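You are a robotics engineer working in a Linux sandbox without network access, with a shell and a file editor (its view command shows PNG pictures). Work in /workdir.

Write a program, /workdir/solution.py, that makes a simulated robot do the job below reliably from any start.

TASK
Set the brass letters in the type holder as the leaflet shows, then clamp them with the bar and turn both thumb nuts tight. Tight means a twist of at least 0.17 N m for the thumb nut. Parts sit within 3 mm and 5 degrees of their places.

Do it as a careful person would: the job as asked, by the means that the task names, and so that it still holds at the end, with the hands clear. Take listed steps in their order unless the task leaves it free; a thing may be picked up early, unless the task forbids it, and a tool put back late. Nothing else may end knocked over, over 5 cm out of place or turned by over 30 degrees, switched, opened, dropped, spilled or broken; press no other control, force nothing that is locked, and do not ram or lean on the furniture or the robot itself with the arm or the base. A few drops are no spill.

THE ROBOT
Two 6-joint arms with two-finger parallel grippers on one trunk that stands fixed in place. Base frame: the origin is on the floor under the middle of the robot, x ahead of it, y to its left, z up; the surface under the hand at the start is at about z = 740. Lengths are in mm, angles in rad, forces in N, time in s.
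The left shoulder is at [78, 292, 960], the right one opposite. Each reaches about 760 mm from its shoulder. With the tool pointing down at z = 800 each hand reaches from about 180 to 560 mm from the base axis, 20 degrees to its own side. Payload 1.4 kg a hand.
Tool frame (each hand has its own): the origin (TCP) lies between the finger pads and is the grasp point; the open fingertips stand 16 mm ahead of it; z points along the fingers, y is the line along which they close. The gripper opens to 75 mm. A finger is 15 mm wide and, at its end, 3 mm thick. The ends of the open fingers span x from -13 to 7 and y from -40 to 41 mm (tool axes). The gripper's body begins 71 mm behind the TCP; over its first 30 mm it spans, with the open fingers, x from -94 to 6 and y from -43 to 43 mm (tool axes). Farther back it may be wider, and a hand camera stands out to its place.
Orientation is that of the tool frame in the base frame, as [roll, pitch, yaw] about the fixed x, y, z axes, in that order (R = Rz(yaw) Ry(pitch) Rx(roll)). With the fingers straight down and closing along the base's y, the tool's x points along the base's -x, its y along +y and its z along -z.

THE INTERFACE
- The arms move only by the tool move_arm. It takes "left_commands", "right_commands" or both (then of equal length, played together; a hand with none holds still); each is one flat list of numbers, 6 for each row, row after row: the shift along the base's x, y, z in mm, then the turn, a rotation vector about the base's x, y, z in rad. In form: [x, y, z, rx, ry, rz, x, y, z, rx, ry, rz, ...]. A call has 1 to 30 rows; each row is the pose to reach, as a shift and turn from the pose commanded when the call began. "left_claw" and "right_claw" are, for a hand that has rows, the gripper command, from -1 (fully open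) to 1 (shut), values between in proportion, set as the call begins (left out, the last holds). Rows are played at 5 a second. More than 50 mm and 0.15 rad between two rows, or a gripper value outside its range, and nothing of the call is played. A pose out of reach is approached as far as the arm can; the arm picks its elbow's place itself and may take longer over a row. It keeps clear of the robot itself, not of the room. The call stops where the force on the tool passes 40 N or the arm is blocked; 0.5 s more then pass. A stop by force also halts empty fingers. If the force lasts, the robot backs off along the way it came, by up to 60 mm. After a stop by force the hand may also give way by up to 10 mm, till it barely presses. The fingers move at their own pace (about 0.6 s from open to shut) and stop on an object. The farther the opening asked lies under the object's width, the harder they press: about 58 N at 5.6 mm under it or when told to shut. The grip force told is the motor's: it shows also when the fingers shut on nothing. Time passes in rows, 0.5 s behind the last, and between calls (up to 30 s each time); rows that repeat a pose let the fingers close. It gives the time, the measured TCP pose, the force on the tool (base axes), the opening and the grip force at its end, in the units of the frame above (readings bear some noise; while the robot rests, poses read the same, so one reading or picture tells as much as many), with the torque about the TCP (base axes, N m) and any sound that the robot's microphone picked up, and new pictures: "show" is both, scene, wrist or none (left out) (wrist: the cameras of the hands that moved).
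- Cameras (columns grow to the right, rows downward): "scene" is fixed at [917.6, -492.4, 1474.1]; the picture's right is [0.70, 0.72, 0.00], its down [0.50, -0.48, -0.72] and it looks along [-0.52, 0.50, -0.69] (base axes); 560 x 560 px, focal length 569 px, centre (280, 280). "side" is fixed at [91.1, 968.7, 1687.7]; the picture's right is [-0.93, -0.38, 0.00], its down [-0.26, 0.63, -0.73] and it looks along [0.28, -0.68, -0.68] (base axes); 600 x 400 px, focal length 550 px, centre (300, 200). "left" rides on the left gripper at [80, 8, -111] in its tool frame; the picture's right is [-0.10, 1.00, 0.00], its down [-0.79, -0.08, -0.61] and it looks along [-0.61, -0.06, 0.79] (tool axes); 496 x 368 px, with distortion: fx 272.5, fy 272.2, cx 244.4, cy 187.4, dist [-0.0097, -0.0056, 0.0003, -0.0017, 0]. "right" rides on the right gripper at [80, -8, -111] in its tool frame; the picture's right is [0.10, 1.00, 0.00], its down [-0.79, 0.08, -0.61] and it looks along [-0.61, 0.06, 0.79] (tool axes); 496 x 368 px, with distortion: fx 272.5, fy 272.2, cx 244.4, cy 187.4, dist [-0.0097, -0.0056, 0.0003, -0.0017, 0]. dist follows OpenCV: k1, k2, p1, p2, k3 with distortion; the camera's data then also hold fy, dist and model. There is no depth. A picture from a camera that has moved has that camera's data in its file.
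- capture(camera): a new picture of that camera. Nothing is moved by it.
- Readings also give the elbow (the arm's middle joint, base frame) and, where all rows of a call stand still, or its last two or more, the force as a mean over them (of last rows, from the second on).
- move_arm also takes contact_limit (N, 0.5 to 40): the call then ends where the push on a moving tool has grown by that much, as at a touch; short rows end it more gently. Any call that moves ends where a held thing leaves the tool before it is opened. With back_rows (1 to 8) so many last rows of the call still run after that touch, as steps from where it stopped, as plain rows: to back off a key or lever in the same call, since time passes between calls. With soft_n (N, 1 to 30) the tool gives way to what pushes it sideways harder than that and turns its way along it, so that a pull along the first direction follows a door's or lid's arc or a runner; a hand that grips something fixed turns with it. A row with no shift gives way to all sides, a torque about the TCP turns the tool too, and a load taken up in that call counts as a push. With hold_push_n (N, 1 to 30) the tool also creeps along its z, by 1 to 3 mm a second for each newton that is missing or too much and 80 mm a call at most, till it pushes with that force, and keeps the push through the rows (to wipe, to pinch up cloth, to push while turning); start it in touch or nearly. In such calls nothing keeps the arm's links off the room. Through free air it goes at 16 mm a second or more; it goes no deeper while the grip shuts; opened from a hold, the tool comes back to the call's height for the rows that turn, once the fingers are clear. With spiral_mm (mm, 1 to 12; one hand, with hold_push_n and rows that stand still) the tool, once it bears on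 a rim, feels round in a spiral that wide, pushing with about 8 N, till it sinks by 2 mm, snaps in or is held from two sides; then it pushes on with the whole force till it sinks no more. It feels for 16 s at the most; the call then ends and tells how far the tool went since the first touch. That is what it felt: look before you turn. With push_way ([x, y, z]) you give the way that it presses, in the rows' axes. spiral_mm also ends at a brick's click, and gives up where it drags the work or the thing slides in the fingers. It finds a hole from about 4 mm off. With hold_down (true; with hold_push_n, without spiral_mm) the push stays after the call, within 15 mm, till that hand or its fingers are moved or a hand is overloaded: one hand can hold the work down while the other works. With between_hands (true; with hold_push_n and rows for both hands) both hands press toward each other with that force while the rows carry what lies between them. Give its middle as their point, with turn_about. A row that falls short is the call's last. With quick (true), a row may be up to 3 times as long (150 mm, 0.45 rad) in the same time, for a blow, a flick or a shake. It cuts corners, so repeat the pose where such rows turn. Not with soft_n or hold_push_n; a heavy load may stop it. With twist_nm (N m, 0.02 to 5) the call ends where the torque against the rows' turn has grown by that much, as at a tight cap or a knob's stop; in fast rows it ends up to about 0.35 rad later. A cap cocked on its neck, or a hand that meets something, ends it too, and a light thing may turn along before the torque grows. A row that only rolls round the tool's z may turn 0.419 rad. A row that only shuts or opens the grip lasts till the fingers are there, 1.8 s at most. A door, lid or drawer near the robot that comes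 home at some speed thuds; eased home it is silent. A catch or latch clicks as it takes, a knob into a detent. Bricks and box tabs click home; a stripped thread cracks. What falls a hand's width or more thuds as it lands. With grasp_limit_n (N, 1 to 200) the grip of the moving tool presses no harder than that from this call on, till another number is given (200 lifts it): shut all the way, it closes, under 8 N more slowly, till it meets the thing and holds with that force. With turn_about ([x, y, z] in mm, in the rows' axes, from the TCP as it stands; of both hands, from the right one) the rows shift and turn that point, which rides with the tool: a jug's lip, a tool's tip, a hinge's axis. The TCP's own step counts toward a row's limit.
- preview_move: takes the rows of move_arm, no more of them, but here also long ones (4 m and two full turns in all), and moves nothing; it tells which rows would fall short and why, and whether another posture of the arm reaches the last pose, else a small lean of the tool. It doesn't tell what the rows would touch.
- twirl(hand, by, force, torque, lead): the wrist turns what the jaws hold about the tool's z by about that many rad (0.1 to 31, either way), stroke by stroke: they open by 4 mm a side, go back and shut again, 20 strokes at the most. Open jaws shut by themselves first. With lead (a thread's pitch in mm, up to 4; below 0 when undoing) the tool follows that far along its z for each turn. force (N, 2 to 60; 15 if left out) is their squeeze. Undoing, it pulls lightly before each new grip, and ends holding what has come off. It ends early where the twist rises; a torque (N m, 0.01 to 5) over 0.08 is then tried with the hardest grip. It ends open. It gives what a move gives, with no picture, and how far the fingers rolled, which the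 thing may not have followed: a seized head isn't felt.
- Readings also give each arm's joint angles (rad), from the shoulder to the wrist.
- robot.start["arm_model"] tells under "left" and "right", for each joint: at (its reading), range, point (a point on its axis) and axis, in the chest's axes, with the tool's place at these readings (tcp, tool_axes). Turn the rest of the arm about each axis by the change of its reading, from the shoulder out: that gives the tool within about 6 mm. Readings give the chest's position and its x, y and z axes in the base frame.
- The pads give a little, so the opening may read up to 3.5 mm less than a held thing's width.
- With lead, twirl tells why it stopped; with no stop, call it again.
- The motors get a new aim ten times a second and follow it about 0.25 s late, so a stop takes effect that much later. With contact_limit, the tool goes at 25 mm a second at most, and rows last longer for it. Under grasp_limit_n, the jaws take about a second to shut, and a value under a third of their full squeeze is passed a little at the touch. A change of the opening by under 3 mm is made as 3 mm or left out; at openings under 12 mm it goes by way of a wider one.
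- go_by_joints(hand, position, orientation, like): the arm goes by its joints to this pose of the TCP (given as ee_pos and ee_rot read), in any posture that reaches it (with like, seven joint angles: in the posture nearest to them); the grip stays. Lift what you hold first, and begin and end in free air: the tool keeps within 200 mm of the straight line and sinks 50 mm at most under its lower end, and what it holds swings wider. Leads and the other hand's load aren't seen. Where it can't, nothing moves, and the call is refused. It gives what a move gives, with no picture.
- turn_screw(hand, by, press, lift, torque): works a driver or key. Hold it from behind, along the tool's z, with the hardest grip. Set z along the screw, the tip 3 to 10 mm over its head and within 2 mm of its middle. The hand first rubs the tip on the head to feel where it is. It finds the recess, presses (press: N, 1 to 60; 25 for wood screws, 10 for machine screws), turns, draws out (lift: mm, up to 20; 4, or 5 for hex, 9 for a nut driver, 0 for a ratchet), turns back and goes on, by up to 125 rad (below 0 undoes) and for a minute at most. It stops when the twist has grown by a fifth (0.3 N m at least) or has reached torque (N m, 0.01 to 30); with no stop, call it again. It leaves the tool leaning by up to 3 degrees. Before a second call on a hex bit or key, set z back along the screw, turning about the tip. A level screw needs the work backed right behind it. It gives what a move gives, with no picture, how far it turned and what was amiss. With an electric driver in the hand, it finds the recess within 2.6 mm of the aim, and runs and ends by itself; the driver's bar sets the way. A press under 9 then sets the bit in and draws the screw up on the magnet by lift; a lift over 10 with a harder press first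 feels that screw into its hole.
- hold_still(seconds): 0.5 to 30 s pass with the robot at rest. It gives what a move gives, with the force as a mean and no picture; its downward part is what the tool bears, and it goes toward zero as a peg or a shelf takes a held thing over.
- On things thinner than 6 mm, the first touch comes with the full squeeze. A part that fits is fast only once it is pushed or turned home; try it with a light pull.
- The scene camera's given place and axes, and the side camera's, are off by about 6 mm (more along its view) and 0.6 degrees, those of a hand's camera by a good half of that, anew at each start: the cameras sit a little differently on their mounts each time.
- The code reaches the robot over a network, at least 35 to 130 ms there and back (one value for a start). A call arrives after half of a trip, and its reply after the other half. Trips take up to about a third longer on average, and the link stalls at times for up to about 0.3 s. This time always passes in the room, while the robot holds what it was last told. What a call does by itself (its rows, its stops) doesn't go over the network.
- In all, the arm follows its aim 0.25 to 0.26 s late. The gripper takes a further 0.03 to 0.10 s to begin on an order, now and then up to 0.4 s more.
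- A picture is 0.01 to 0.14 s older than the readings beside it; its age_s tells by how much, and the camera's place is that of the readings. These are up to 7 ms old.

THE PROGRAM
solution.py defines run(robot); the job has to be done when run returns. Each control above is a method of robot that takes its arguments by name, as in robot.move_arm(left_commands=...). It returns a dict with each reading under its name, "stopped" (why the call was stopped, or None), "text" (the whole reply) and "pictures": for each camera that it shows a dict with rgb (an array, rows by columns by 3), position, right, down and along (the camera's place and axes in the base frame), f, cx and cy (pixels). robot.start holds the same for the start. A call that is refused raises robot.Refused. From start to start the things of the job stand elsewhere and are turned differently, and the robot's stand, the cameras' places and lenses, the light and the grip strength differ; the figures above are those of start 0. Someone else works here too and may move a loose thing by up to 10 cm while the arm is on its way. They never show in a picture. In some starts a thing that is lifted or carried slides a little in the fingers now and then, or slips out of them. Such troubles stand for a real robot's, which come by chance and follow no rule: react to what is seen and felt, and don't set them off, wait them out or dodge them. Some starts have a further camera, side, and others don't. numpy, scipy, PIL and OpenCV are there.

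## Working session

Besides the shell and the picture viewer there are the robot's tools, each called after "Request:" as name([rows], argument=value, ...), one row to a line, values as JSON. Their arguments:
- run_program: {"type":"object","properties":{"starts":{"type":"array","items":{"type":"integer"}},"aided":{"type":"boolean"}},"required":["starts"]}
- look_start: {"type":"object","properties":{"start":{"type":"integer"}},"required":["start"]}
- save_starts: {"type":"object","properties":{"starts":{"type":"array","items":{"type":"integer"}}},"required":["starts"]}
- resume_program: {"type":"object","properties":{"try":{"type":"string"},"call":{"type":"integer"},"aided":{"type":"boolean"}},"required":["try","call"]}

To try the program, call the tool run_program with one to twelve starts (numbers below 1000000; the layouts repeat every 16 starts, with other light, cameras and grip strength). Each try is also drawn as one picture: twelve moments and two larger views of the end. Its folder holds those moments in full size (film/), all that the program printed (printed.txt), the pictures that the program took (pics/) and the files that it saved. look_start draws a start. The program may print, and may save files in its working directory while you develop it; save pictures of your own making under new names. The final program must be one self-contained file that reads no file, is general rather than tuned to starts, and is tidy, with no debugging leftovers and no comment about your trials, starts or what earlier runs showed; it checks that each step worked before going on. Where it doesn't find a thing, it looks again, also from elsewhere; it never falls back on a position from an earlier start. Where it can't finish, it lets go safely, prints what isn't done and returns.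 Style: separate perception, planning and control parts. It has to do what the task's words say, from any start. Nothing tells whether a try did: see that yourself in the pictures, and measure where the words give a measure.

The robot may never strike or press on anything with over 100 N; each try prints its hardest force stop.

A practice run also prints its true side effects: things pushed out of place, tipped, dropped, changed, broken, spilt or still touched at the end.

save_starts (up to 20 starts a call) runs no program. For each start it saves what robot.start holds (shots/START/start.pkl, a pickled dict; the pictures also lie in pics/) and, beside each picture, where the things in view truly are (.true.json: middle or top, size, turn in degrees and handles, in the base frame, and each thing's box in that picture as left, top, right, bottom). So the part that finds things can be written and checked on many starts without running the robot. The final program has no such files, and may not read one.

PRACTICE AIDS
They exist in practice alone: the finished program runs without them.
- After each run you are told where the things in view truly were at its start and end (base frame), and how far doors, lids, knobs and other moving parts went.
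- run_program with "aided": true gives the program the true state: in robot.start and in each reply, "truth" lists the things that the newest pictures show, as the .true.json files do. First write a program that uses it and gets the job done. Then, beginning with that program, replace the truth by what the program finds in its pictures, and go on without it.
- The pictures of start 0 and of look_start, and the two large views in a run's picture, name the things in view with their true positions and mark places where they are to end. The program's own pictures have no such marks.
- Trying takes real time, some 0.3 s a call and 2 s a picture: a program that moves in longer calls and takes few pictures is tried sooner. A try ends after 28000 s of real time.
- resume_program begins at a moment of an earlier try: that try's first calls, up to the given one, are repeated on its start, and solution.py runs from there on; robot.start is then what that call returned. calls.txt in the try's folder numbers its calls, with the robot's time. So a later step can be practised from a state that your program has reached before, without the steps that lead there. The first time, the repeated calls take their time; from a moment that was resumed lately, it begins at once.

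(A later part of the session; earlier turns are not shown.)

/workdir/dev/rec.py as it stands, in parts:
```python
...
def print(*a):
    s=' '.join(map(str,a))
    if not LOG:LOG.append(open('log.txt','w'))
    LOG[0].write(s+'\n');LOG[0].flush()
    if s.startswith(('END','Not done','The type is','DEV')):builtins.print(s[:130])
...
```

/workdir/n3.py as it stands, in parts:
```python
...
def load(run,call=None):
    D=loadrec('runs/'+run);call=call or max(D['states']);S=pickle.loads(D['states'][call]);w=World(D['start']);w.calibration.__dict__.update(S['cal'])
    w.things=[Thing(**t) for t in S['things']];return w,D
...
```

```bash
cd /workdir && cat src/85_work.py && sed -n 1,110p src/30_view.py
```

```text
# ======================================================================================
# Control: handling the parts
# ======================================================================================


class Worker(Scout):
    """Takes parts up and sets them down. A held part is not among the world's things."""

    BAR_GRIP, NUT_GRIP = 30.0, 20.0
    TIGHT = 0.26  # N m beyond the arm's own friction; 0.17 is asked for

    def take_hold(self, move, force=200.0):
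        hand, thing, kind = self.hands[move.side], move.thing, move.thing.kind
        planned = thing.pose
        thing.barred.append((move.side, move.grasp))
        self.travel_to(hand, standoff(planned @ move.grasp), move.width + move.play)
        view = self.look(hand, thing.read)
        change = gap(thing.pose, planned)
        if thing not in self.world.things or thing.kind != kind or norm(change[:3]) > 9 or norm(change[3:]) > 12 * DEG:
            thing.barred.pop()
            raise Interrupted(f"the {kind} is not as it was")
        place = self.world.pinpoint(view, thing)
        goal = place @ move.grasp
        if self.world.space([thing]).room(thing.pose @ move.grasp, move.width + move.play) < -1.5:
            raise Interrupted(f"something is in the way at the {kind}")
        above = nudge(goal, 0.55 * gap(standoff(goal), goal))
        if not thing.read and self.world.on_holder(thing):  # it may lie down in a slot, so the fingers go to the rails
            goal = shifted(goal, -np.clip(carry(goal, hand.balls()[:, :3])[:, 2].min() - TABLE - RAIL, 0, 10) * Z)
        if not hand.reaches(hand.line([above, goal])):
            raise Interrupted(f"the {move.side} arm cannot get at the {kind}")
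        hand.arrive(above, 3.0)
        hand.go(goal, 7.0)
        hand.close_in(goal)
        offset = gap(inv(hand.tool) @ place, inv(move.grasp)) * (1, 0, 1, 0, 1, 0)
        hand.grip(0, force)
        if not thing.read:
            thing.looks = 0
        if not (-3.5 < hand.opening - move.width < 1.5 if thing.read else hand.opening > 6):
            thing.distrust()
            raise Interrupted(f"the {move.side} hand did not get hold of the {kind}")
        hand.held, hand.hold, hand.width = thing, nudge(inv(move.grasp), offset), hand.opening + 0.8
        self.world.things.remove(thing)
        return hand

    def pick(self, move):
        hand = self.take_hold(move)
        move.thing.barred = []
        if self.world.stud_under(move.thing) is not None and hand.is_caught():
            self.let_go(hand)
            raise Interrupted(f"the {move.thing.kind} is fast on a stud")
        hand.retreat()

    def let_go(self, hand, bearing=True):
        thing = hand.held
        thing.pose, hand.held = hand.tool @ hand.hold, None
        thing.grain, thing.views, thing.looks = 9.0, [], 0
        self.world.things.append(thing)
        if bearing:
            hand.relax()
        hand.grip(hand.width + 9)
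        hand.retreat()

    def bring(self, hand, target):
        """Carry the held part over a pose, and see how it sits in the fingers."""
        self.travel_to(hand, standoff(target @ inv(hand.hold)))
        return self.look(hand)

    def put(self, hand, target):
        """Set the held part down on a level top."""
        thing = hand.held
        self.bring(hand, target)
        goal = target @ inv(hand.hold)
        if self.world.space().room(goal, hand.width + 9) < -1.5 or self.world.crowded(target, thing.kind):
            raise Interrupted("the place to put it down is not free")
        down = shifted(goal, (-2.5 if thing.read else -6.0) * Z)
        if not hand.reaches(hand.line(shifted(down, -3 * Z))):
            raise Interrupted(f"the {hand.side} arm cannot get down there")
        hand.go(shifted(goal, 8 * Z))
        hand.go(down, 4.0, free=False)
        self.let_go(hand)
        thing.pose = self.world.settled(thing)
        self.look(hand)

    def seat(self, hand, goal, last):
        """Set the held block in its slot, one edge of its foot first, and slide it up to its neighbour.

        The last block of a row has no room to spare, so it goes down along its neighbour's side.
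        """
        world, kind, depth = self.world, hand.held.kind, RAIL - FLOOR
        axes, outward = world.holder[:3, :3], np.sign(carry(inv(world.holder), goal[:3, 3])[0])
        at = lambda *offset: in_slot(world, goal, *offset) @ inv(hand.hold)
        height = lambda: gap(hand.tool @ hand.hold, goal)[2]
        y, away, along = (0.0, 3, axes @ (0, -2.5, 0)) if last else (8.5, 0, 0 * Z)
        self.bring(hand, in_slot(world, goal, 2, 10, 0, SLOT_TILT, away))
        world.doubt = True
        for x in (2.5, 1.5, 3.5):
            hand.arrive(at(x, 10, depth + 8, SLOT_TILT, away), 1.5)
            self.look(hand, False)
            if last:
                hand.go(at(x, 0, depth + 6, SLOT_TILT, away), 3.0, 1.6 * along, False)
                hand.press(at(x, 0, depth + 6, SLOT_TILT, away), along)
            hand.go(at(x, y, depth - 1.5, SLOT_TILT, away), 3.0, along, False)
            hand.go([at(-2, y, depth - 2.5, SLOT_TILT, away), at(-1.5, y, 0.5, 2, away / 2)], 2.5,
                    along + axes @ (-0.5, 0, -0.5), False)
            for push in (1.5, 3.0, 4.5):
                if height() > 0.6 * depth:
                    hand.press(at(-2, y, 2, SLOT_TILT - 2, away), 0.7 * along + axes @ (-push, 0, -0.5), 12, 1.55)
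            if height() < 0.6 * depth:
                hand.go(at(0, -1, 0), 3.0, axes @ (0, -3, -0.8), False)
                hand.press(at(0, 0, 0), axes @ (1.5 * outward, -3, -2))
                if height() < 0.3 * depth:
                    return self.let_go(hand)
            hand.relax()
            hand.go(shifted(hand.tool, 8 * Z), 4.0, free=False)
        raise Interrupted(f"the {kind} does not go into its slot")

    def lay_bar(self, hand, goal):
        """Bring the held bar over the studs and let it go just above them."""
        self.bring(hand, goal)
        hand.arrive(shifted(goal @ inv(hand.hold), 9 * Z), 2.0)
        self.look(hand, False)
        hand.arrive(goal @ inv(hand.hold), 1.0)
        self.let_go(hand, False)

    def feel(self, hand, at, hole, load=0 * Z):
        """Feel a hole of the held part onto a stud, by landing on its tip and sliding about. Tells whether it sank on.

        at gives the tool's pose for a shift of the hole from the tip; load is the part's weight that others bear.
        """
        tip, groping = carry(at(0 * Z) @ hand.hold, hole), Groping()
        shift = lambda: carry(hand.tool @ hand.hold, hole) - tip
        for _ in range(6):
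            aim = groping.landing()
            hand.go([at(shift() * (1, 1, 0) + (aim[2] + 4) * Z), at(aim + 4 * Z)], 3.0, load, False)
            hand.go(at(aim - Z), 2.0, load - Z, False)
            hand.press(at(aim - 4 * Z), load - 1.5 * Z, 10, 1.55)
            groping.strays.append((shift() - aim) * (1, 1, 0))
            if groping.sank(shift(), shift()):
                return True
            for _ in range(3):
                start = shift()
                aim = groping.sweep(start)
                hand.press(at(aim - 4 * Z), load - Z + 0.6 * unit((aim - start) * (1, 1, 0)), 10, 1.55)
                if groping.sank(start, shift()):
                    return True
            if hand.is_caught(load):  # it had sunk on from the first, and the thread has taken it
                return True
        return False

    def lower_bar_end(self, move, end):
        """Take one end of the bar that lies on the studs, feel its hole onto the stud and bring it down."""
        tips = carry(self.world.holder, STUDS + STUD_TOP * Z)
        far = carry(self.world.holder, STUDS[1 - end] + self.world.holes(move.thing)[1 - end, 2] * Z)
        hand, load = self.take_hold(move, self.BAR_GRIP), -WEIGHTS["bar"] / 2 * Z
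        at = lambda shift: bar_between(tips[end] + shift, far) @ inv(hand.hold)
        if self.feel(hand, at, STUDS[end], load):
            hand.go(at((BAR_SEAT - STUD_TOP) * Z), 3.0, load - 2 * Z, False)
            hand.press(at((BAR_SEAT - STUD_TOP) * Z), load - 4 * Z, 12, 1.55)
        self.let_go(hand)
        move.thing.pose = bar_between(carry(move.thing.pose, STUDS[end]), far)

    def pinch_nut(self, hand, force):
        hand.grip(0, force)
        if abs(hand.opening - 2 * NUT_RADIUS) > 3.5:
            raise Interrupted("the nut is not between the fingers")

    def turn(self, hand, stroke, height):
        """One clockwise stroke, with a grip that slips before the thread is harmed."""
        self.pinch_nut(hand, self.NUT_GRIP)
        turned = np.linspace(0, stroke.angle, int(stroke.angle / 0.135) + 2)[1:]
        hand.glide(hand.joints(stroke.tool(height - PITCH * turned / 2 / np.pi, turned)), force=-1.5 * Z, free=False)

    def pull_tight(self, hand, stroke, height):
        """Turn the nut on in small steps with the hardest grip till it resists enough. Gives the torque that it took.

        The first steps are made with open fingers, and tell how much of the reading is the arm's own.
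        """
        def step(turned):
            hand.glide(hand.joints(stroke.tool(height, np.array([turned]))), free=False)
            return hand.twist()

        turned, torque, most = 10 * DEG, 0.0, 0.0
        idle = np.mean([step(share * turned) for share in (0.4, 0.7, 1.0)])
        self.pinch_nut(hand, 200.0)
        while most < self.TIGHT and turned < stroke.angle:
            turned += (5.0 if torque < 0.1 else 2.5) * DEG
            torque = step(turned) - idle
            most = max(most, torque)
        return most

    def start_nut(self, hand, stroke, grasp):
        """Feel the held nut onto its stud and give it the first turn."""
        goal = stroke.tool(STUD_TOP) @ inv(grasp)
        at = lambda shift: shifted(goal, shift) @ inv(hand.hold)
        self.bring(hand, goal)
        for _ in range(2):
            hand.arrive(at(7 * Z), 2.0)
            if not self.look(hand, False).held and hand.opening < NUT_RADIUS:
                raise Interrupted("the nut is no longer between the fingers")
            if self.feel(hand, at, 0 * Z):
                break
        else:
            raise Interrupted("the nut does not go onto its stud")
        felt = hand.tool @ hand.hold  # the touch tells better than the pictures how deep it sits in the fingers
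        hand.hold = inv(hand.tool) @ shifted(felt, (TABLE + THREAD_TOP - felt[2, 3]) * Z)
        hand.press(at((THREAD_TOP - STUD_TOP) * Z), -2 * Z, 8)
        self.turn(hand, replace(stroke, pinch=stroke.pinch @ inv(grasp) @ inv(hand.hold)), THREAD_TOP)
        self.let_go(hand)

    def run_down(self, stroke, end):
        """Turn the nut on a stud by a few strokes, and tight if it gets home. Gives its height and the torque it took."""
        hand, wide = self.hands[stroke.side], 2 * NUT_RADIUS + 11
        self.travel_to(hand, standoff(stroke.tool(THREAD_TOP)), wide)
        height = self.world.nut_height(self.look(hand, False), end)
        if height is None:
            return None, 0.0
        height, lead, torque = np.clip(height, CLAMPED, STUD_TOP), PITCH * stroke.angle / 2 / np.pi, 0.0
        needed, most = int((height - CLAMPED + 0.6) / lead), int(7 * np.pi / stroke.angle)
        hand.arrive(stroke.tool(height + 16), 2.0)
        hand.go(stroke.tool(height), 5.0)
        for count in range(min(needed, most)):
            hand.close_in(stroke.tool(height))
            self.turn(hand, stroke, height)
            height = max(height - lead, CLAMPED)
            hand.relax()
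            hand.grip(wide)
            if count + 1 < most or needed <= most:
                hand.glide(hand.joints(stroke.tool(height, np.linspace(stroke.angle, 0, int(stroke.angle / 0.135) + 2)[1:])))
        if needed <= most:
            hand.close_in(stroke.tool(height))
            torque = self.pull_tight(hand, stroke, height)
            hand.relax()
            hand.grip(wide)
        hand.retreat()
        return self.world.nut_height(self.look(hand, False), end), torque

    def recover(self):
        """After a mishap: get clear of things, put down what is still held, and see where it went."""
        for hand in [self.hands[side] for side in self.out]:
            if hand.held:
                hand.grip(0, rows=4)
                if hand.opening < max(hand.width - 9, 6):
                    self.world.lost, hand.held = carry(hand.tool, hand.hold[:3, 3]), None
            if hand.held:
                hand.held.pose = hand.tool @ hand.hold
                on_studs = hand.held.kind == "bar" and abs(self.world.holes(hand.held) - STUDS).max(1).min() < STUD_TOP + 2
                if on_studs or self.world.stud_under(hand.held) is not None and hand.is_caught():
                    self.let_go(hand)
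            if not hand.held:
                hand.grip(min(max(hand.opening, hand.width) + 9, OPEN))
            if self.world.space().clearance(hand.tool, hand.balls()) < 14 and hand.tool[2, 3] < CRUISE + 40:
                hand.retreat()
            hand.forget_aim()
            hand.find_aim()
            self.look(hand, self.surveyed)
            if hand.held:
                targets = plan_aside(self.world, hand.side, hand.held, hand.hold, hand.width)
                if not targets:
                    raise Interrupted(f"there is no place to put the {hand.held.kind} down")
                self.put(hand, targets[self.mishaps % len(targets)])


# ======================================================================================
# Perception: pictures, edges, and where the hands and the fixtures truly are
# ======================================================================================


def camera_pose(picture):
    axes = np.array([picture["right"], picture["down"], picture["along"]]).T
    return pose(picture["position"], Rotation.from_matrix(axes).as_rotvec())


def colour_cast(rgb):
    """The tint of the grey things in a picture; lamps tend to be warm."""
    some, cast = rgb[::4, ::4].reshape(-1, 3) + 1, np.array([1.1, 1.0, 0.92])
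    some = some[(some.min(1) > 50) & (some.max(1) < 250)]
    for spread in (1.4, 1.2):
        grey = some[(some / cast).max(1) < spread * (some / cast).min(1)]
        cast = np.median(grey / grey.mean(1, keepdims=True), 0) if len(grey) > 200 else cast
    return cast


def is_blue(rgb):
    return rgb[..., 2] > 1.05 * rgb[..., 0] + 7


def is_red(rgb):
    return rgb[..., 0] - rgb[..., 1] > 3 * abs(rgb[..., 1] - rgb[..., 2]) + 0.15 * rgb[..., 0] + 8


def brassiness(rgb):
    """About 1 on brass, 0 on grey, felt and wood."""
    red, green, blue = np.moveaxis(rgb, -1, 0)
    yellow = (green - blue - 0.85 * np.maximum(red - green, 0)) / (np.minimum(green, 170) + 22)
    return np.clip((yellow - 0.045) / 0.1, 0, 1) * (red > 0.9 * green)


class View:
    """One picture of a hand's camera. `camera` and `tool` are set by the calibration."""

    def __init__(self, picture, side, opening):
        self.side, self.opening = side, opening
        self.focal = np.array([picture["f"], picture.get("fy", picture["f"])])
        self.centre = np.array([picture["cx"], picture["cy"]]) - 0.5
        self.dist = picture.get("dist", np.zeros(5))
        rgb = cv2.GaussianBlur(np.asarray(picture["rgb"], np.float32), (0, 0), 0.6)
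        self.rgb = (rgb / colour_cast(rgb)).astype(np.float32)
        burnt = rgb[..., 0] > 246
        self.rgb[burnt, 0] = self.rgb[burnt, :2].max(-1)
        self.shine = self.rgb[..., 0] + self.rgb[..., 1] - 0.6 * self.rgb[..., 2]
        self.size = np.array(rgb.shape[1::-1])
        glare = self.glare = np.minimum(rgb[..., 0], rgb[..., 1]) > 246
        self.rgb[glare, 2] = np.minimum(self.rgb[glare, 2], 0.8 * self.rgb[glare, 1])
        self.rgb[glare, 0] = self.rgb[glare, 1]
        self.brass = brassiness(self.rgb)
        self.camera = self.tool = np.eye(4)
        self.hidden = np.zeros(rgb.shape[:2], np.uint8)

    @property
    def eye(self):
        return self.camera[:3, 3]

    def _distort(self, flat):
        x, y = flat[..., 0], flat[..., 1]
        k1, k2, p1, p2 = self.dist[:4]
        r = x * x + y * y
        radial = 1 + k1 * r + k2 * r * r
        return np.stack([x * radial + 2 * p1 * x * y + p2 * (r + 2 * x * x),
                         y * radial + 2 * p2 * x * y + p1 * (r + 2 * y * y)], -1)

    def project(self, points):
        local = (points - self.eye) @ self.camera[:3, :3]
        flat = np.clip(local[..., :2] / np.maximum(local[..., 2:], 1e-3), -2, 2)
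        return self._distort(flat) * self.focal + self.centre

    def slope(self, points):
        """How the pixels of points move with the points."""
        local = (points - self.eye) @ self.camera[:3, :3]
        depth = np.maximum(local[..., 2:], 1.0)
        axes = self.camera[:3, :3].T
        return (axes[:2] - (local[..., :2] / depth)[..., None] * axes[2]) * (self.focal / depth)[..., None]

    def on_level(self, pixels, z):
        """Where the rays through pixels meet a level plane."""
        seen = flat = (np.asarray(pixels, float) - self.centre) / self.focal
        for _ in range(2):
            flat = flat + seen - self._distort(flat)
        rays = np.concatenate([flat, np.ones_like(flat[..., :1])], -1) @ self.camera[:3, :3].T
        return self.eye + rays * ((z - self.eye[2]) / np.minimum(rays[..., 2], -1e-3))[..., None]

    def sample(self, image, pixels):
        where = pixels.reshape(-1, 2).astype(np.float32)
        count = len(where)
        where = np.resize(where, (count // 512 + 1, 512, 2))
        values = cv2.remap(image, where, None, cv2.INTER_LINEAR, borderMode=cv2.BORDER_REPLICATE)
        return values.reshape(-1, *image.shape[2:])[:count].reshape(pixels.shape[:-1] + image.shape[2:])

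    def shows(self, pixels, hidden=None):
        """Whether pixels lie in the picture and are not hidden."""
        inside = ((pixels > 2) & (pixels < self.size - 3)).all(-1)
        spot = np.clip(np.round(pixels).astype(int), 0, self.size - 1)
        return inside & ((self.hidden if hidden is None else hidden)[spot[..., 1], spot[..., 0]] == 0)

    def paint(self, solids, grow=0):
        """The pixels covered by convex solids, each given by its corners."""
        mask = np.zeros_like(self.hidden)
        for corners in solids:
            if ((corners - self.eye) @ self.camera[:3, 2]).min() > 5:
                cv2.fillConvexPoly(mask, cv2.convexHull((self.project(corners) * 8).astype(np.int32)), 1, shift=3)
        return cv2.dilate(mask, np.ones((2 * grow + 1,) * 2, np.uint8)) if grow else mask

    def trace(self, outline, reach, hidden=None):
```

Request:
run_program(starts=[24,16,19,21])

```text
start 24: the program ran to its end; ended at 2316 s after 1254 calls; force stops 0; side effects: none; picture: runs/033_start24/film.png
truly, at the start (base frame, mm): type holder middle [530.0, -155.0, 758.0], turned -90.0 degrees; letter o block middle [438.0, 237.0, 763.0], turned -7.0 degrees; letter r block middle [353.0, 65.0, 755.0], turned 1.0 degrees; letter r block middle [565.0, -590.0, 755.0], turned 177.0 degrees; letter a block middle [545.0, 276.0, 750.0], turned -156.0 degrees; letter v block middle [337.0, -372.0, 759.0], turned 41.0 degrees; letter e block middle [650.0, 116.0, 763.0], turned 129.0 degrees; letter l block middle [432.0, 45.0, 763.0], turned -27.0 degrees; letter a block middle [459.0, 106.0, 763.0], turned -176.0 degrees; letter t block middle [458.0, -607.0, 755.0], turned 158.0 degrees; letter e block middle [650.0, 191.0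, 763.0], turned -61.0 degrees; letter l block middle [495.0, 77.0, 763.0], turned -90.0 degrees; letter i block middle [480.0, 238.0, 763.0], turned -108.0 degrees; letter e block middle [506.0, 141.0, 763.0], turned 108.0 degrees; letter r block middle [532.0, -370.0, 763.0], turned -90.0 degrees; clamp bar middle [500.0, -520.0, 760.0], turned 0.0 degrees
truly, at the end (base frame, mm): type holder middle [530.0, -155.0, 758.0], turned -90.0 degrees; letter o block middle [551.0, -215.0, 763.0], turned 90.0 degrees; letter r block middle [551.0, -174.0, 763.0], turned -90.0 degrees; letter r block middle [509.0, -103.0, 763.0], turned -90.0 degrees; letter a block middle [508.0, -209.0, 763.0], turned -90.0 degrees; letter v block middle [551.0, -133.0, 763.0], turned -90.0 degrees; letter e block middle [508.0, -122.0, 763.0], turned -90.0 degrees; letter l block middle [551.0, -94.0, 763.0], turned -90.0 degrees; letter a block middle [551.0, -154.0, 763.0], turned -90.0 degrees; letter t block middle [509.0, -189.0, 763.0], turned -90.0 degrees; letter e block middle [509.0, -170.0, 763.0], turned -90.0 degrees; letter l block middle [508.0, -153.0, 763.0], turned -90.0 degrees; letter i block middle [509.0, -138.0, 763.0], turned 90.0 degrees; letter e block middle [550.0, -113.0, 763.0], turned -90.0 degrees; letter r block middle [551.0, -194.0, 763.0], turned -90.0 degrees; clamp bar middle [530.0, -155.0, 763.0], turned 90.0 degrees
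The type is set and clamped.
END t2316 call 1254 mishaps 5 rows ['ORRAVEL', 'ATELIER'] F!(542,73,763) P!(409,133,763)

start 16: the program ran to its end; ended at 2076 s after 1072 calls; force stops 0; side effects: none; picture: runs/033_start16/film.png
truly, at the start (base frame, mm): type holder middle [480.0, -5.0, 758.0], turned -90.0 degrees; letter o block middle [311.0, 354.0, 763.0], turned 70.0 degrees; letter r block middle [412.0, 258.0, 763.0], turned -102.0 degrees; letter r block middle [547.0, -220.0, 763.0], turned -90.0 degrees; letter a block middle [536.0, 395.0, 763.0], turned -89.0 degrees; letter v block middle [352.0, -220.0, 763.0], turned -90.0 degrees; letter e block middle [618.0, 265.0, 749.0], turned 98.0 degrees; letter l block middle [413.0, 293.0, 763.0], turned -91.0 degrees; letter a block middle [537.0, 218.0, 763.0], turned -90.0 degrees; letter t block middle [417.0, -220.0, 763.0], turned -90.0 degrees; letter e block middle [324.0, 152.0, 750.0], turned -7.0 degrees; letter l block middle [264.0, 256.0, 750.0], turned 110.0 degrees; letter i block middle [464.0, 436.0, 746.0], turned -51.0 degrees; letter e block middle [529.0, 256.0, 763.0], turned -138.0 degrees; letter r block middle [482.0, -220.0, 763.0], turned -90.0 degrees; clamp bar middle [450.0, -370.0, 760.0], turned 0.0 degrees
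truly, at the end (base frame, mm): type holder middle [480.0, -5.0, 758.0], turned -90.0 degrees; letter o block middle [501.0, -65.0, 763.0], turned -90.0 degrees; letter r block middle [501.0, -24.0, 763.0], turned -90.0 degrees; letter r block middle [459.0, 47.0, 763.0], turned -90.0 degrees; letter a block middle [459.0, -59.0, 763.0], turned -90.0 degrees; letter v block middle [501.0, 17.0, 763.0], turned -90.0 degrees; letter e block middle [459.0, 27.0, 763.0], turned -90.0 degrees; letter l block middle [501.0, 54.0, 763.0], turned -90.0 degrees; letter a block middle [501.0, -4.0, 763.0], turned -90.0 degrees; letter t block middle [459.0, -39.0, 763.0], turned -90.0 degrees; letter e block middle [459.0, -21.0, 763.0], turned -90.0 degrees; letter l block middle [459.0, -3.0, 763.0], turned -90.0 degrees; letter i block middle [459.0, 12.0, 763.0], turned -90.0 degrees; letter e block middle [501.0, 37.0, 763.0], turned -90.0 degrees; letter r block middle [501.0, -44.0, 763.0], turned -90.0 degrees; clamp bar middle [479.0, -6.0, 763.0], turned 90.0 degrees
The type is set and clamped.
END t2076 call 1072 mishaps 1 rows ['ORRAVEL', 'ATELIER'] F!(476,231,763) P!(346,297,763)

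start 19: the program ran to its end; ended at 1716 s after 936 calls; force stops 0; side effects: none; picture: runs/033_start19/film.png
truly, at the start (base frame, mm): type holder middle [380.0, -5.0, 758.0], turned -90.0 degrees; letter o block middle [421.0, 327.0, 763.0], turned 94.0 degrees; letter r block middle [398.0, 227.0, 763.0], turned 38.0 degrees; letter r block middle [256.0, -435.0, 755.0], turned 105.0 degrees; letter a block middle [279.0, 332.0, 763.0], turned -130.0 degrees; letter v block middle [190.0, -242.0, 755.0], turned -13.0 degrees; letter e block middle [542.0, 258.0, 755.0], turned 81.0 degrees; letter l block middle [209.0, 233.0, 763.0], turned -2.0 degrees; letter a block middle [301.0, 267.0, 763.0], turned -64.0 degrees; letter t block middle [192.0, -292.0, 755.0], turned -87.0 degrees; letter e block middle [371.0, 362.0, 763.0], turned 26.0 degrees; letter l block middle [282.0, 217.0, 763.0], turned -89.0 degrees; letter i block middle [307.0, 130.0, 750.0], turned 4.0 degrees; letter e block middle [448.0, 260.0, 763.0], turned 102.0 degrees; letter r block middle [382.0, -220.0, 763.0], turned -90.0 degrees; clamp bar middle [350.0, -370.0, 760.0], turned 0.0 degrees
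truly, at the end (base frame, mm): type holder middle [380.0, -5.0, 758.0], turned -90.0 degrees; letter o block middle [401.0, -65.0, 763.0], turned 90.0 degrees; letter r block middle [359.0, 47.0, 763.0], turned -90.0 degrees; letter r block middle [401.0, -24.0, 763.0], turned -90.0 degrees; letter a block middle [359.0, -59.0, 763.0], turned -90.0 degrees; letter v block middle [401.0, 17.0, 763.0], turned -90.0 degrees; letter e block middle [359.0, -20.0, 763.0], turned -90.0 degrees; letter l block middle [359.0, -3.0, 763.0], turned -90.0 degrees; letter a block middle [401.0, -4.0, 763.0], turned -90.0 degrees; letter t block middle [359.0, -39.0, 763.0], turned -90.0 degrees; letter e block middle [401.0, 37.0, 763.0], turned -90.0 degrees; letter l block middle [401.0, 54.0, 763.0], turned -90.0 degrees; letter i block middle [359.0, 12.0, 763.0], turned -90.0 degrees; letter e block middle [359.0, 28.0, 763.0], turned -90.0 degrees; letter r block middle [401.0, -44.0, 763.0], turned -90.0 degrees; clamp bar middle [380.0, -5.0, 763.0], turned 90.0 degrees
The type is set and clamped.
END t1716 call 936 mishaps 1 rows ['ORRAVEL', 'ATELIER'] P!(219,277,763) F!(350,211,763)

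start 21: the program ran to its end; ended at 2047 s after 1089 calls; force stops 0; side effects: none; picture: runs/033_start21/film.png
truly, at the start (base frame, mm): type holder middle [480.0, -105.0, 758.0], turned -90.0 degrees; letter o block middle [353.0, 250.0, 763.0], turned -90.0 degrees; letter r block middle [353.0, 120.0, 763.0], turned -90.0 degrees; letter r block middle [547.0, -320.0, 763.0], turned -90.0 degrees; letter a block middle [423.0, 234.0, 763.0], turned 98.0 degrees; letter v block middle [458.0, -539.0, 755.0], turned 65.0 degrees; letter e block middle [534.0, 109.0, 763.0], turned 65.0 degrees; letter l block middle [523.0, 190.0, 763.0], turned -144.0 degrees; letter a block middle [586.0, 170.0, 763.0], turned 93.0 degrees; letter t block middle [282.0, -400.0, 755.0], turned 120.0 degrees; letter e block middle [416.0, 45.0, 750.0], turned 166.0 degrees; letter l block middle [308.0, 184.0, 763.0], turned -169.0 degrees; letter i block middle [413.0, 292.0, 763.0], turned -128.0 degrees; letter e block middle [424.0, 127.0, 763.0], turned 60.0 degrees; letter r block middle [482.0, -320.0, 763.0], turned -90.0 degrees; clamp bar middle [450.0, -470.0, 760.0], turned 0.0 degrees
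truly, at the end (base frame, mm): type holder middle [480.0, -105.0, 758.0], turned -90.0 degrees; letter o block middle [501.0, -165.0, 763.0], turned -90.0 degrees; letter r block middle [459.0, -53.0, 763.0], turned -90.0 degrees; letter r block middle [501.0, -124.0, 763.0], turned -90.0 degrees; letter a block middle [501.0, -104.0, 763.0], turned -90.0 degrees; letter v block middle [501.0, -83.0, 763.0], turned -90.0 degrees; letter e block middle [458.0, -120.0, 763.0], turned -90.0 degrees; letter l block middle [501.0, -45.0, 763.0], turned -89.0 degrees; letter a block middle [458.0, -159.0, 763.0], turned -90.0 degrees; letter t block middle [459.0, -139.0, 763.0], turned -90.0 degrees; letter e block middle [459.0, -72.0, 763.0], turned -90.0 degrees; letter l block middle [458.0, -103.0, 763.0], turned -90.0 degrees; letter i block middle [458.0, -88.0, 763.0], turned 90.0 degrees; letter e block middle [501.0, -63.0, 763.0], turned -90.0 degrees; letter r block middle [501.0, -144.0, 763.0], turned -90.0 degrees; clamp bar middle [480.0, -106.0, 763.0], turned 90.0 degrees
The type is set and clamped.
END t2047 call 1089 mishaps 1 rows ['ORRAVEL', 'ATELIER'] F!(482,117,763) P!(352,183,763)
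```

```bash
cd /workdir; ls shots | head -100 | tr '\n' ' '; ls shots/100 shots/100/pics; python - <<'P'
import json,glob
f=glob.glob('shots/100/pics/*scene.true.json')[0]
d=json.load(open(f))
print(json.dumps(d)[:1500])
P
cat src/20_kit.py
```

```text
0 1 10 100 101 102 103 104 105 106 107 108 109 11 110 111 112 113 114 115 116 117 118 119 12 120 121 122 123 124 125 126 127 128 129 13 130 131 132 133 134 135 14 140 141 142 143 144 145 146 147 148 149 15 150 151 152 153 154 155 156 157 158 159 2 3 4 5 6 7 8 9 shots/100:
pics
start.pkl

shots/100/pics:
000_left.json
000_left.png
000_left.true.json
000_right.json
000_right.png
000_right.true.json
000_scene.json
000_scene.png
000_scene.true.json
000_side.json
000_side.png
000_side.true.json
{"time_s": 0.0, "things": [{"name": "type holder", "centre": [530.0, -5.0, 758.0], "size": [270.0, 86.0, 37.0], "yaw": -90.0, "tilt": 0, "foot_top_z": [740.0, 777.0], "box": [156, 200, 277, 336]}, {"name": "letter o block", "centre": [544.0, 435.0, 750.0], "size": [21.0, 22.0, 31.0], "yaw": 157.0, "tilt": 96, "foot_top_z": [738.0, 763.0], "box": [346, 481, 367, 510]}, {"name": "letter r block", "centre": [597.0, 263.0, 763.0], "size": [20.0, 22.0, 31.0], "yaw": -131.0, "tilt": 0, "foot_top_z": [748.0, 779.0], "box": [247, 393, 265, 418]}, {"name": "letter r block", "centre": [597.0, -220.0, 763.0], "size": [20.0, 22.0, 31.0], "yaw": -90.0, "tilt": 0, "foot_top_z": [748.0, 779.0], "box": [116, 180, 133, 203]}, {"name": "letter a block", "centre": [597.0, 311.0, 763.0], "size": [21.0, 22.0, 31.0], "yaw": 134.0, "tilt": 0, "foot_top_z": [748.0, 779.0], "box": [263, 421, 282, 447]}, {"name": "letter v block", "centre": [402.0, -220.0, 763.0], "size": [22.0, 22.0, 31.0], "yaw": -90.0, "tilt": 0, "foot_top_z": [748.0, 779.0], "box": [216, 144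, 231, 165]}, {"name": "letter e block", "centre": [535.0, 257.0, 763.0], "size": [18.0, 22.0, 31.0], "yaw": 37.0, "tilt": 0, "foot_top_z": [748.0, 779.0], "box": [283, 370, 301, 395]}, {"name": "letter l block", "centre": [439.0, 254.0, 763.0], "size": [17.0, 22.0, 31.0], "yaw": 87.0, "tilt": 0, "foot_top_z": [748.0, 779.0], "box": [338, 340, 356, 364]}, {"name": "letter a block", "centre": [480.0, 279.0, 763.0], "size": [21.0, 22.0, 31.0], "y
# ======================================================================================
# What is known of the hand, the kit and the leaflet
# ======================================================================================

SIDES = ("left", "right")
OPEN = 75.0
TIP = 16.0  # the fingertips stand this far ahead of the TCP
FLARE = ((-62, -50, -36, -22, -10, 0, 8, 16), (-92, -68, -50, -36, -25, -16, -10, -6.5))  # far edge: z, x
TABLE, FELT = 740.0, 748.0

# The holder's frame lies under its middle; x points from the red stripe to the far slot.
HOLDER_HALF = (43.0, 135.0)
FLOOR, RAIL, SPINE, BAR_SEAT, STUD_TOP = 8.0, 16.0, 17.0, 19.0, 37.0
SLOT_INNER, SLOT_OUTER = 8.5, 32.3
STRIPE = (-40.7, -34.5, 125.5)
STUD_Y = 112.5
STUDS = np.array([[0, -STUD_Y, 0], [0, STUD_Y, 0]])
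PITCH, THREAD_TOP = 1.0, 33.0  # a nut slips on a stud till its underside is at THREAD_TOP
FELT_HALF, TRAY_HALF = (139.0, 104.0), (145.0, 110.0)

# The leaflet: each word runs from -y to +y in its slot, glyph tops toward +x.
ROWS = (("ORRAVEL", 1, 70.2), ("ATELIER", -1, 63.8))  # word, side of the spine, half length
SPARES = "FP"
REVERSIBLE = ("O", "I")  # these look the same when turned by half a circle

# Kinds of edges: the change of colour on going outward across them.
DARK, LIGHT, BLUE, RED, BRASS, STEEL, STEEL_FOOT = range(7)
EDGE_COLOURS = np.array([[1 / 3, 1 / 3, 1 / 3], [-1 / 3, -1 / 3, -1 / 3], [0.5, 0, -0.5], [-0.5, 0.5, 0]], np.float32)


@dataclass
class Outline:
    """Points on the edges of a body, each with the edge's direction, outward side and kind."""

    points: np.ndarray
    along: np.ndarray
    outward: np.ndarray
    kind: np.ndarray

    @staticmethod
    def of(edges, spacing):
        rows = []
        for a, b, outward, kind in edges:
            a, b = np.array(a, float), np.array(b, float)
            count = max(1, int(norm(b - a) / spacing))
            for t in (np.arange(count) + 0.75) / (count + 0.5):
                rows.append([*(a + t * (b - a)), *unit(b - a), *outward, kind])
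        rows = np.array(rows).reshape(-1, 10)
        return Outline(rows[:, :3], rows[:, 3:6], rows[:, 6:9], rows[:, 9].astype(int))

    def at(self, place):
        turn = place[:3, :3].T
        return Outline(carry(place, self.points), self.along @ turn, self.outward @ turn, self.kind)

    def seen_from(self, eye):
        """Without the lower edges of sides that are turned away from a camera, or nearly so."""
        return self[(self.kind != STEEL_FOOT) | ((unit(eye - self.points) * self.outward).sum(1) > 0.2)]

    def __add__(self, other):
        return Outline(*map(np.concatenate, zip(astuple(self), astuple(other))))

    def __getitem__(self, keep):
        return Outline(self.points[keep], self.along[keep], self.outward[keep], self.kind[keep])


def rectangle(x0, x1, half_y, z, kind):
    return [((x0, -half_y, z), (x0, half_y, z), -X, kind), ((x1, -half_y, z), (x1, half_y, z), X, kind),
            ((x0, -half_y, z), (x1, -half_y, z), -Y, kind), ((x0, half_y, z), (x1, half_y, z), Y, kind)]


def holder_outline():
    edges = rectangle(*STRIPE, RAIL, RED)
    x, y = HOLDER_HALF
    for _, s, half in ROWS:
        inner, outer = s * SLOT_INNER, s * SLOT_OUTER
        edges.append(((s * x, -y, RAIL), (s * x, y, RAIL), s * X, DARK))
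        edges.append(((outer, -half, RAIL), (outer, half, RAIL), -s * X, LIGHT))
        edges.append(((inner, -half, SPINE), (inner, half, SPINE), s * X, LIGHT))
        for end in (1, -1):
            edges.append(((inner, end * y, RAIL), (s * x, end * y, RAIL), end * Y, DARK))
            edges.append(((inner, end * half, RAIL), (outer, end * half, RAIL), -end * Y, LIGHT))
    return Outline.of(edges, 4.0)


TRAY_OUTLINE = Outline.of(rectangle(-FELT_HALF[0], *FELT_HALF, FELT - TABLE, BLUE), 6.0)
TRAY_RIMS = [grid(*[(s * inner, s * outer) if axis == across else (-outer, outer)
                    for axis, (inner, outer) in enumerate(zip(FELT_HALF, TRAY_HALF))], (0, FELT - TABLE))
             for across in (0, 1) for s in (1, -1)]
FIXTURE_OUTLINES = (holder_outline(), TRAY_OUTLINE, TRAY_OUTLINE)  # holder, left tray, right tray


def finger_outline(opening):
    """The edges of both fingertips that the hand's own camera sees against the background."""
    edges, y = [], opening / 2
    for s in (1, -1):
        edges += [((7, s * (y + 2.55), 14.5), (7, s * (y + 5.17), 0), s * Y, DARK),
                  ((5, s * (y + 0.23), 15.5), (-7, s * (y + 0.4), 15.5), -s * Y, DARK),
                  ((5.8, s * (y + 0.5), TIP), (5.8, s * (y + 1.3), TIP), X, DARK),
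                  ((5.8, s * (y + 0.9), TIP), (5.8, s * (y + 1.7), TIP), X, DARK)]
    return Outline.of(edges, 1.0)


def hand_solids(opening):
    """Convex pieces that cover what the hand hides from its camera (tool frame)."""
    solids = [grid([-96, 8], [-45, 45], [-69, -101])]
    for s in (1, -1):
        y = opening / 2
        for levels in (((16, -7, 3), (-6, -22, 8)), ((-6, -22, 8), (-45, -58, 20)), ((-45, -58, 20), (-76, -96, 32))):
            solids.append(np.vstack([grid([7, x], [s * y, s * (y + thick)], [z]) for z, x, thick in levels]))
    return solids
```

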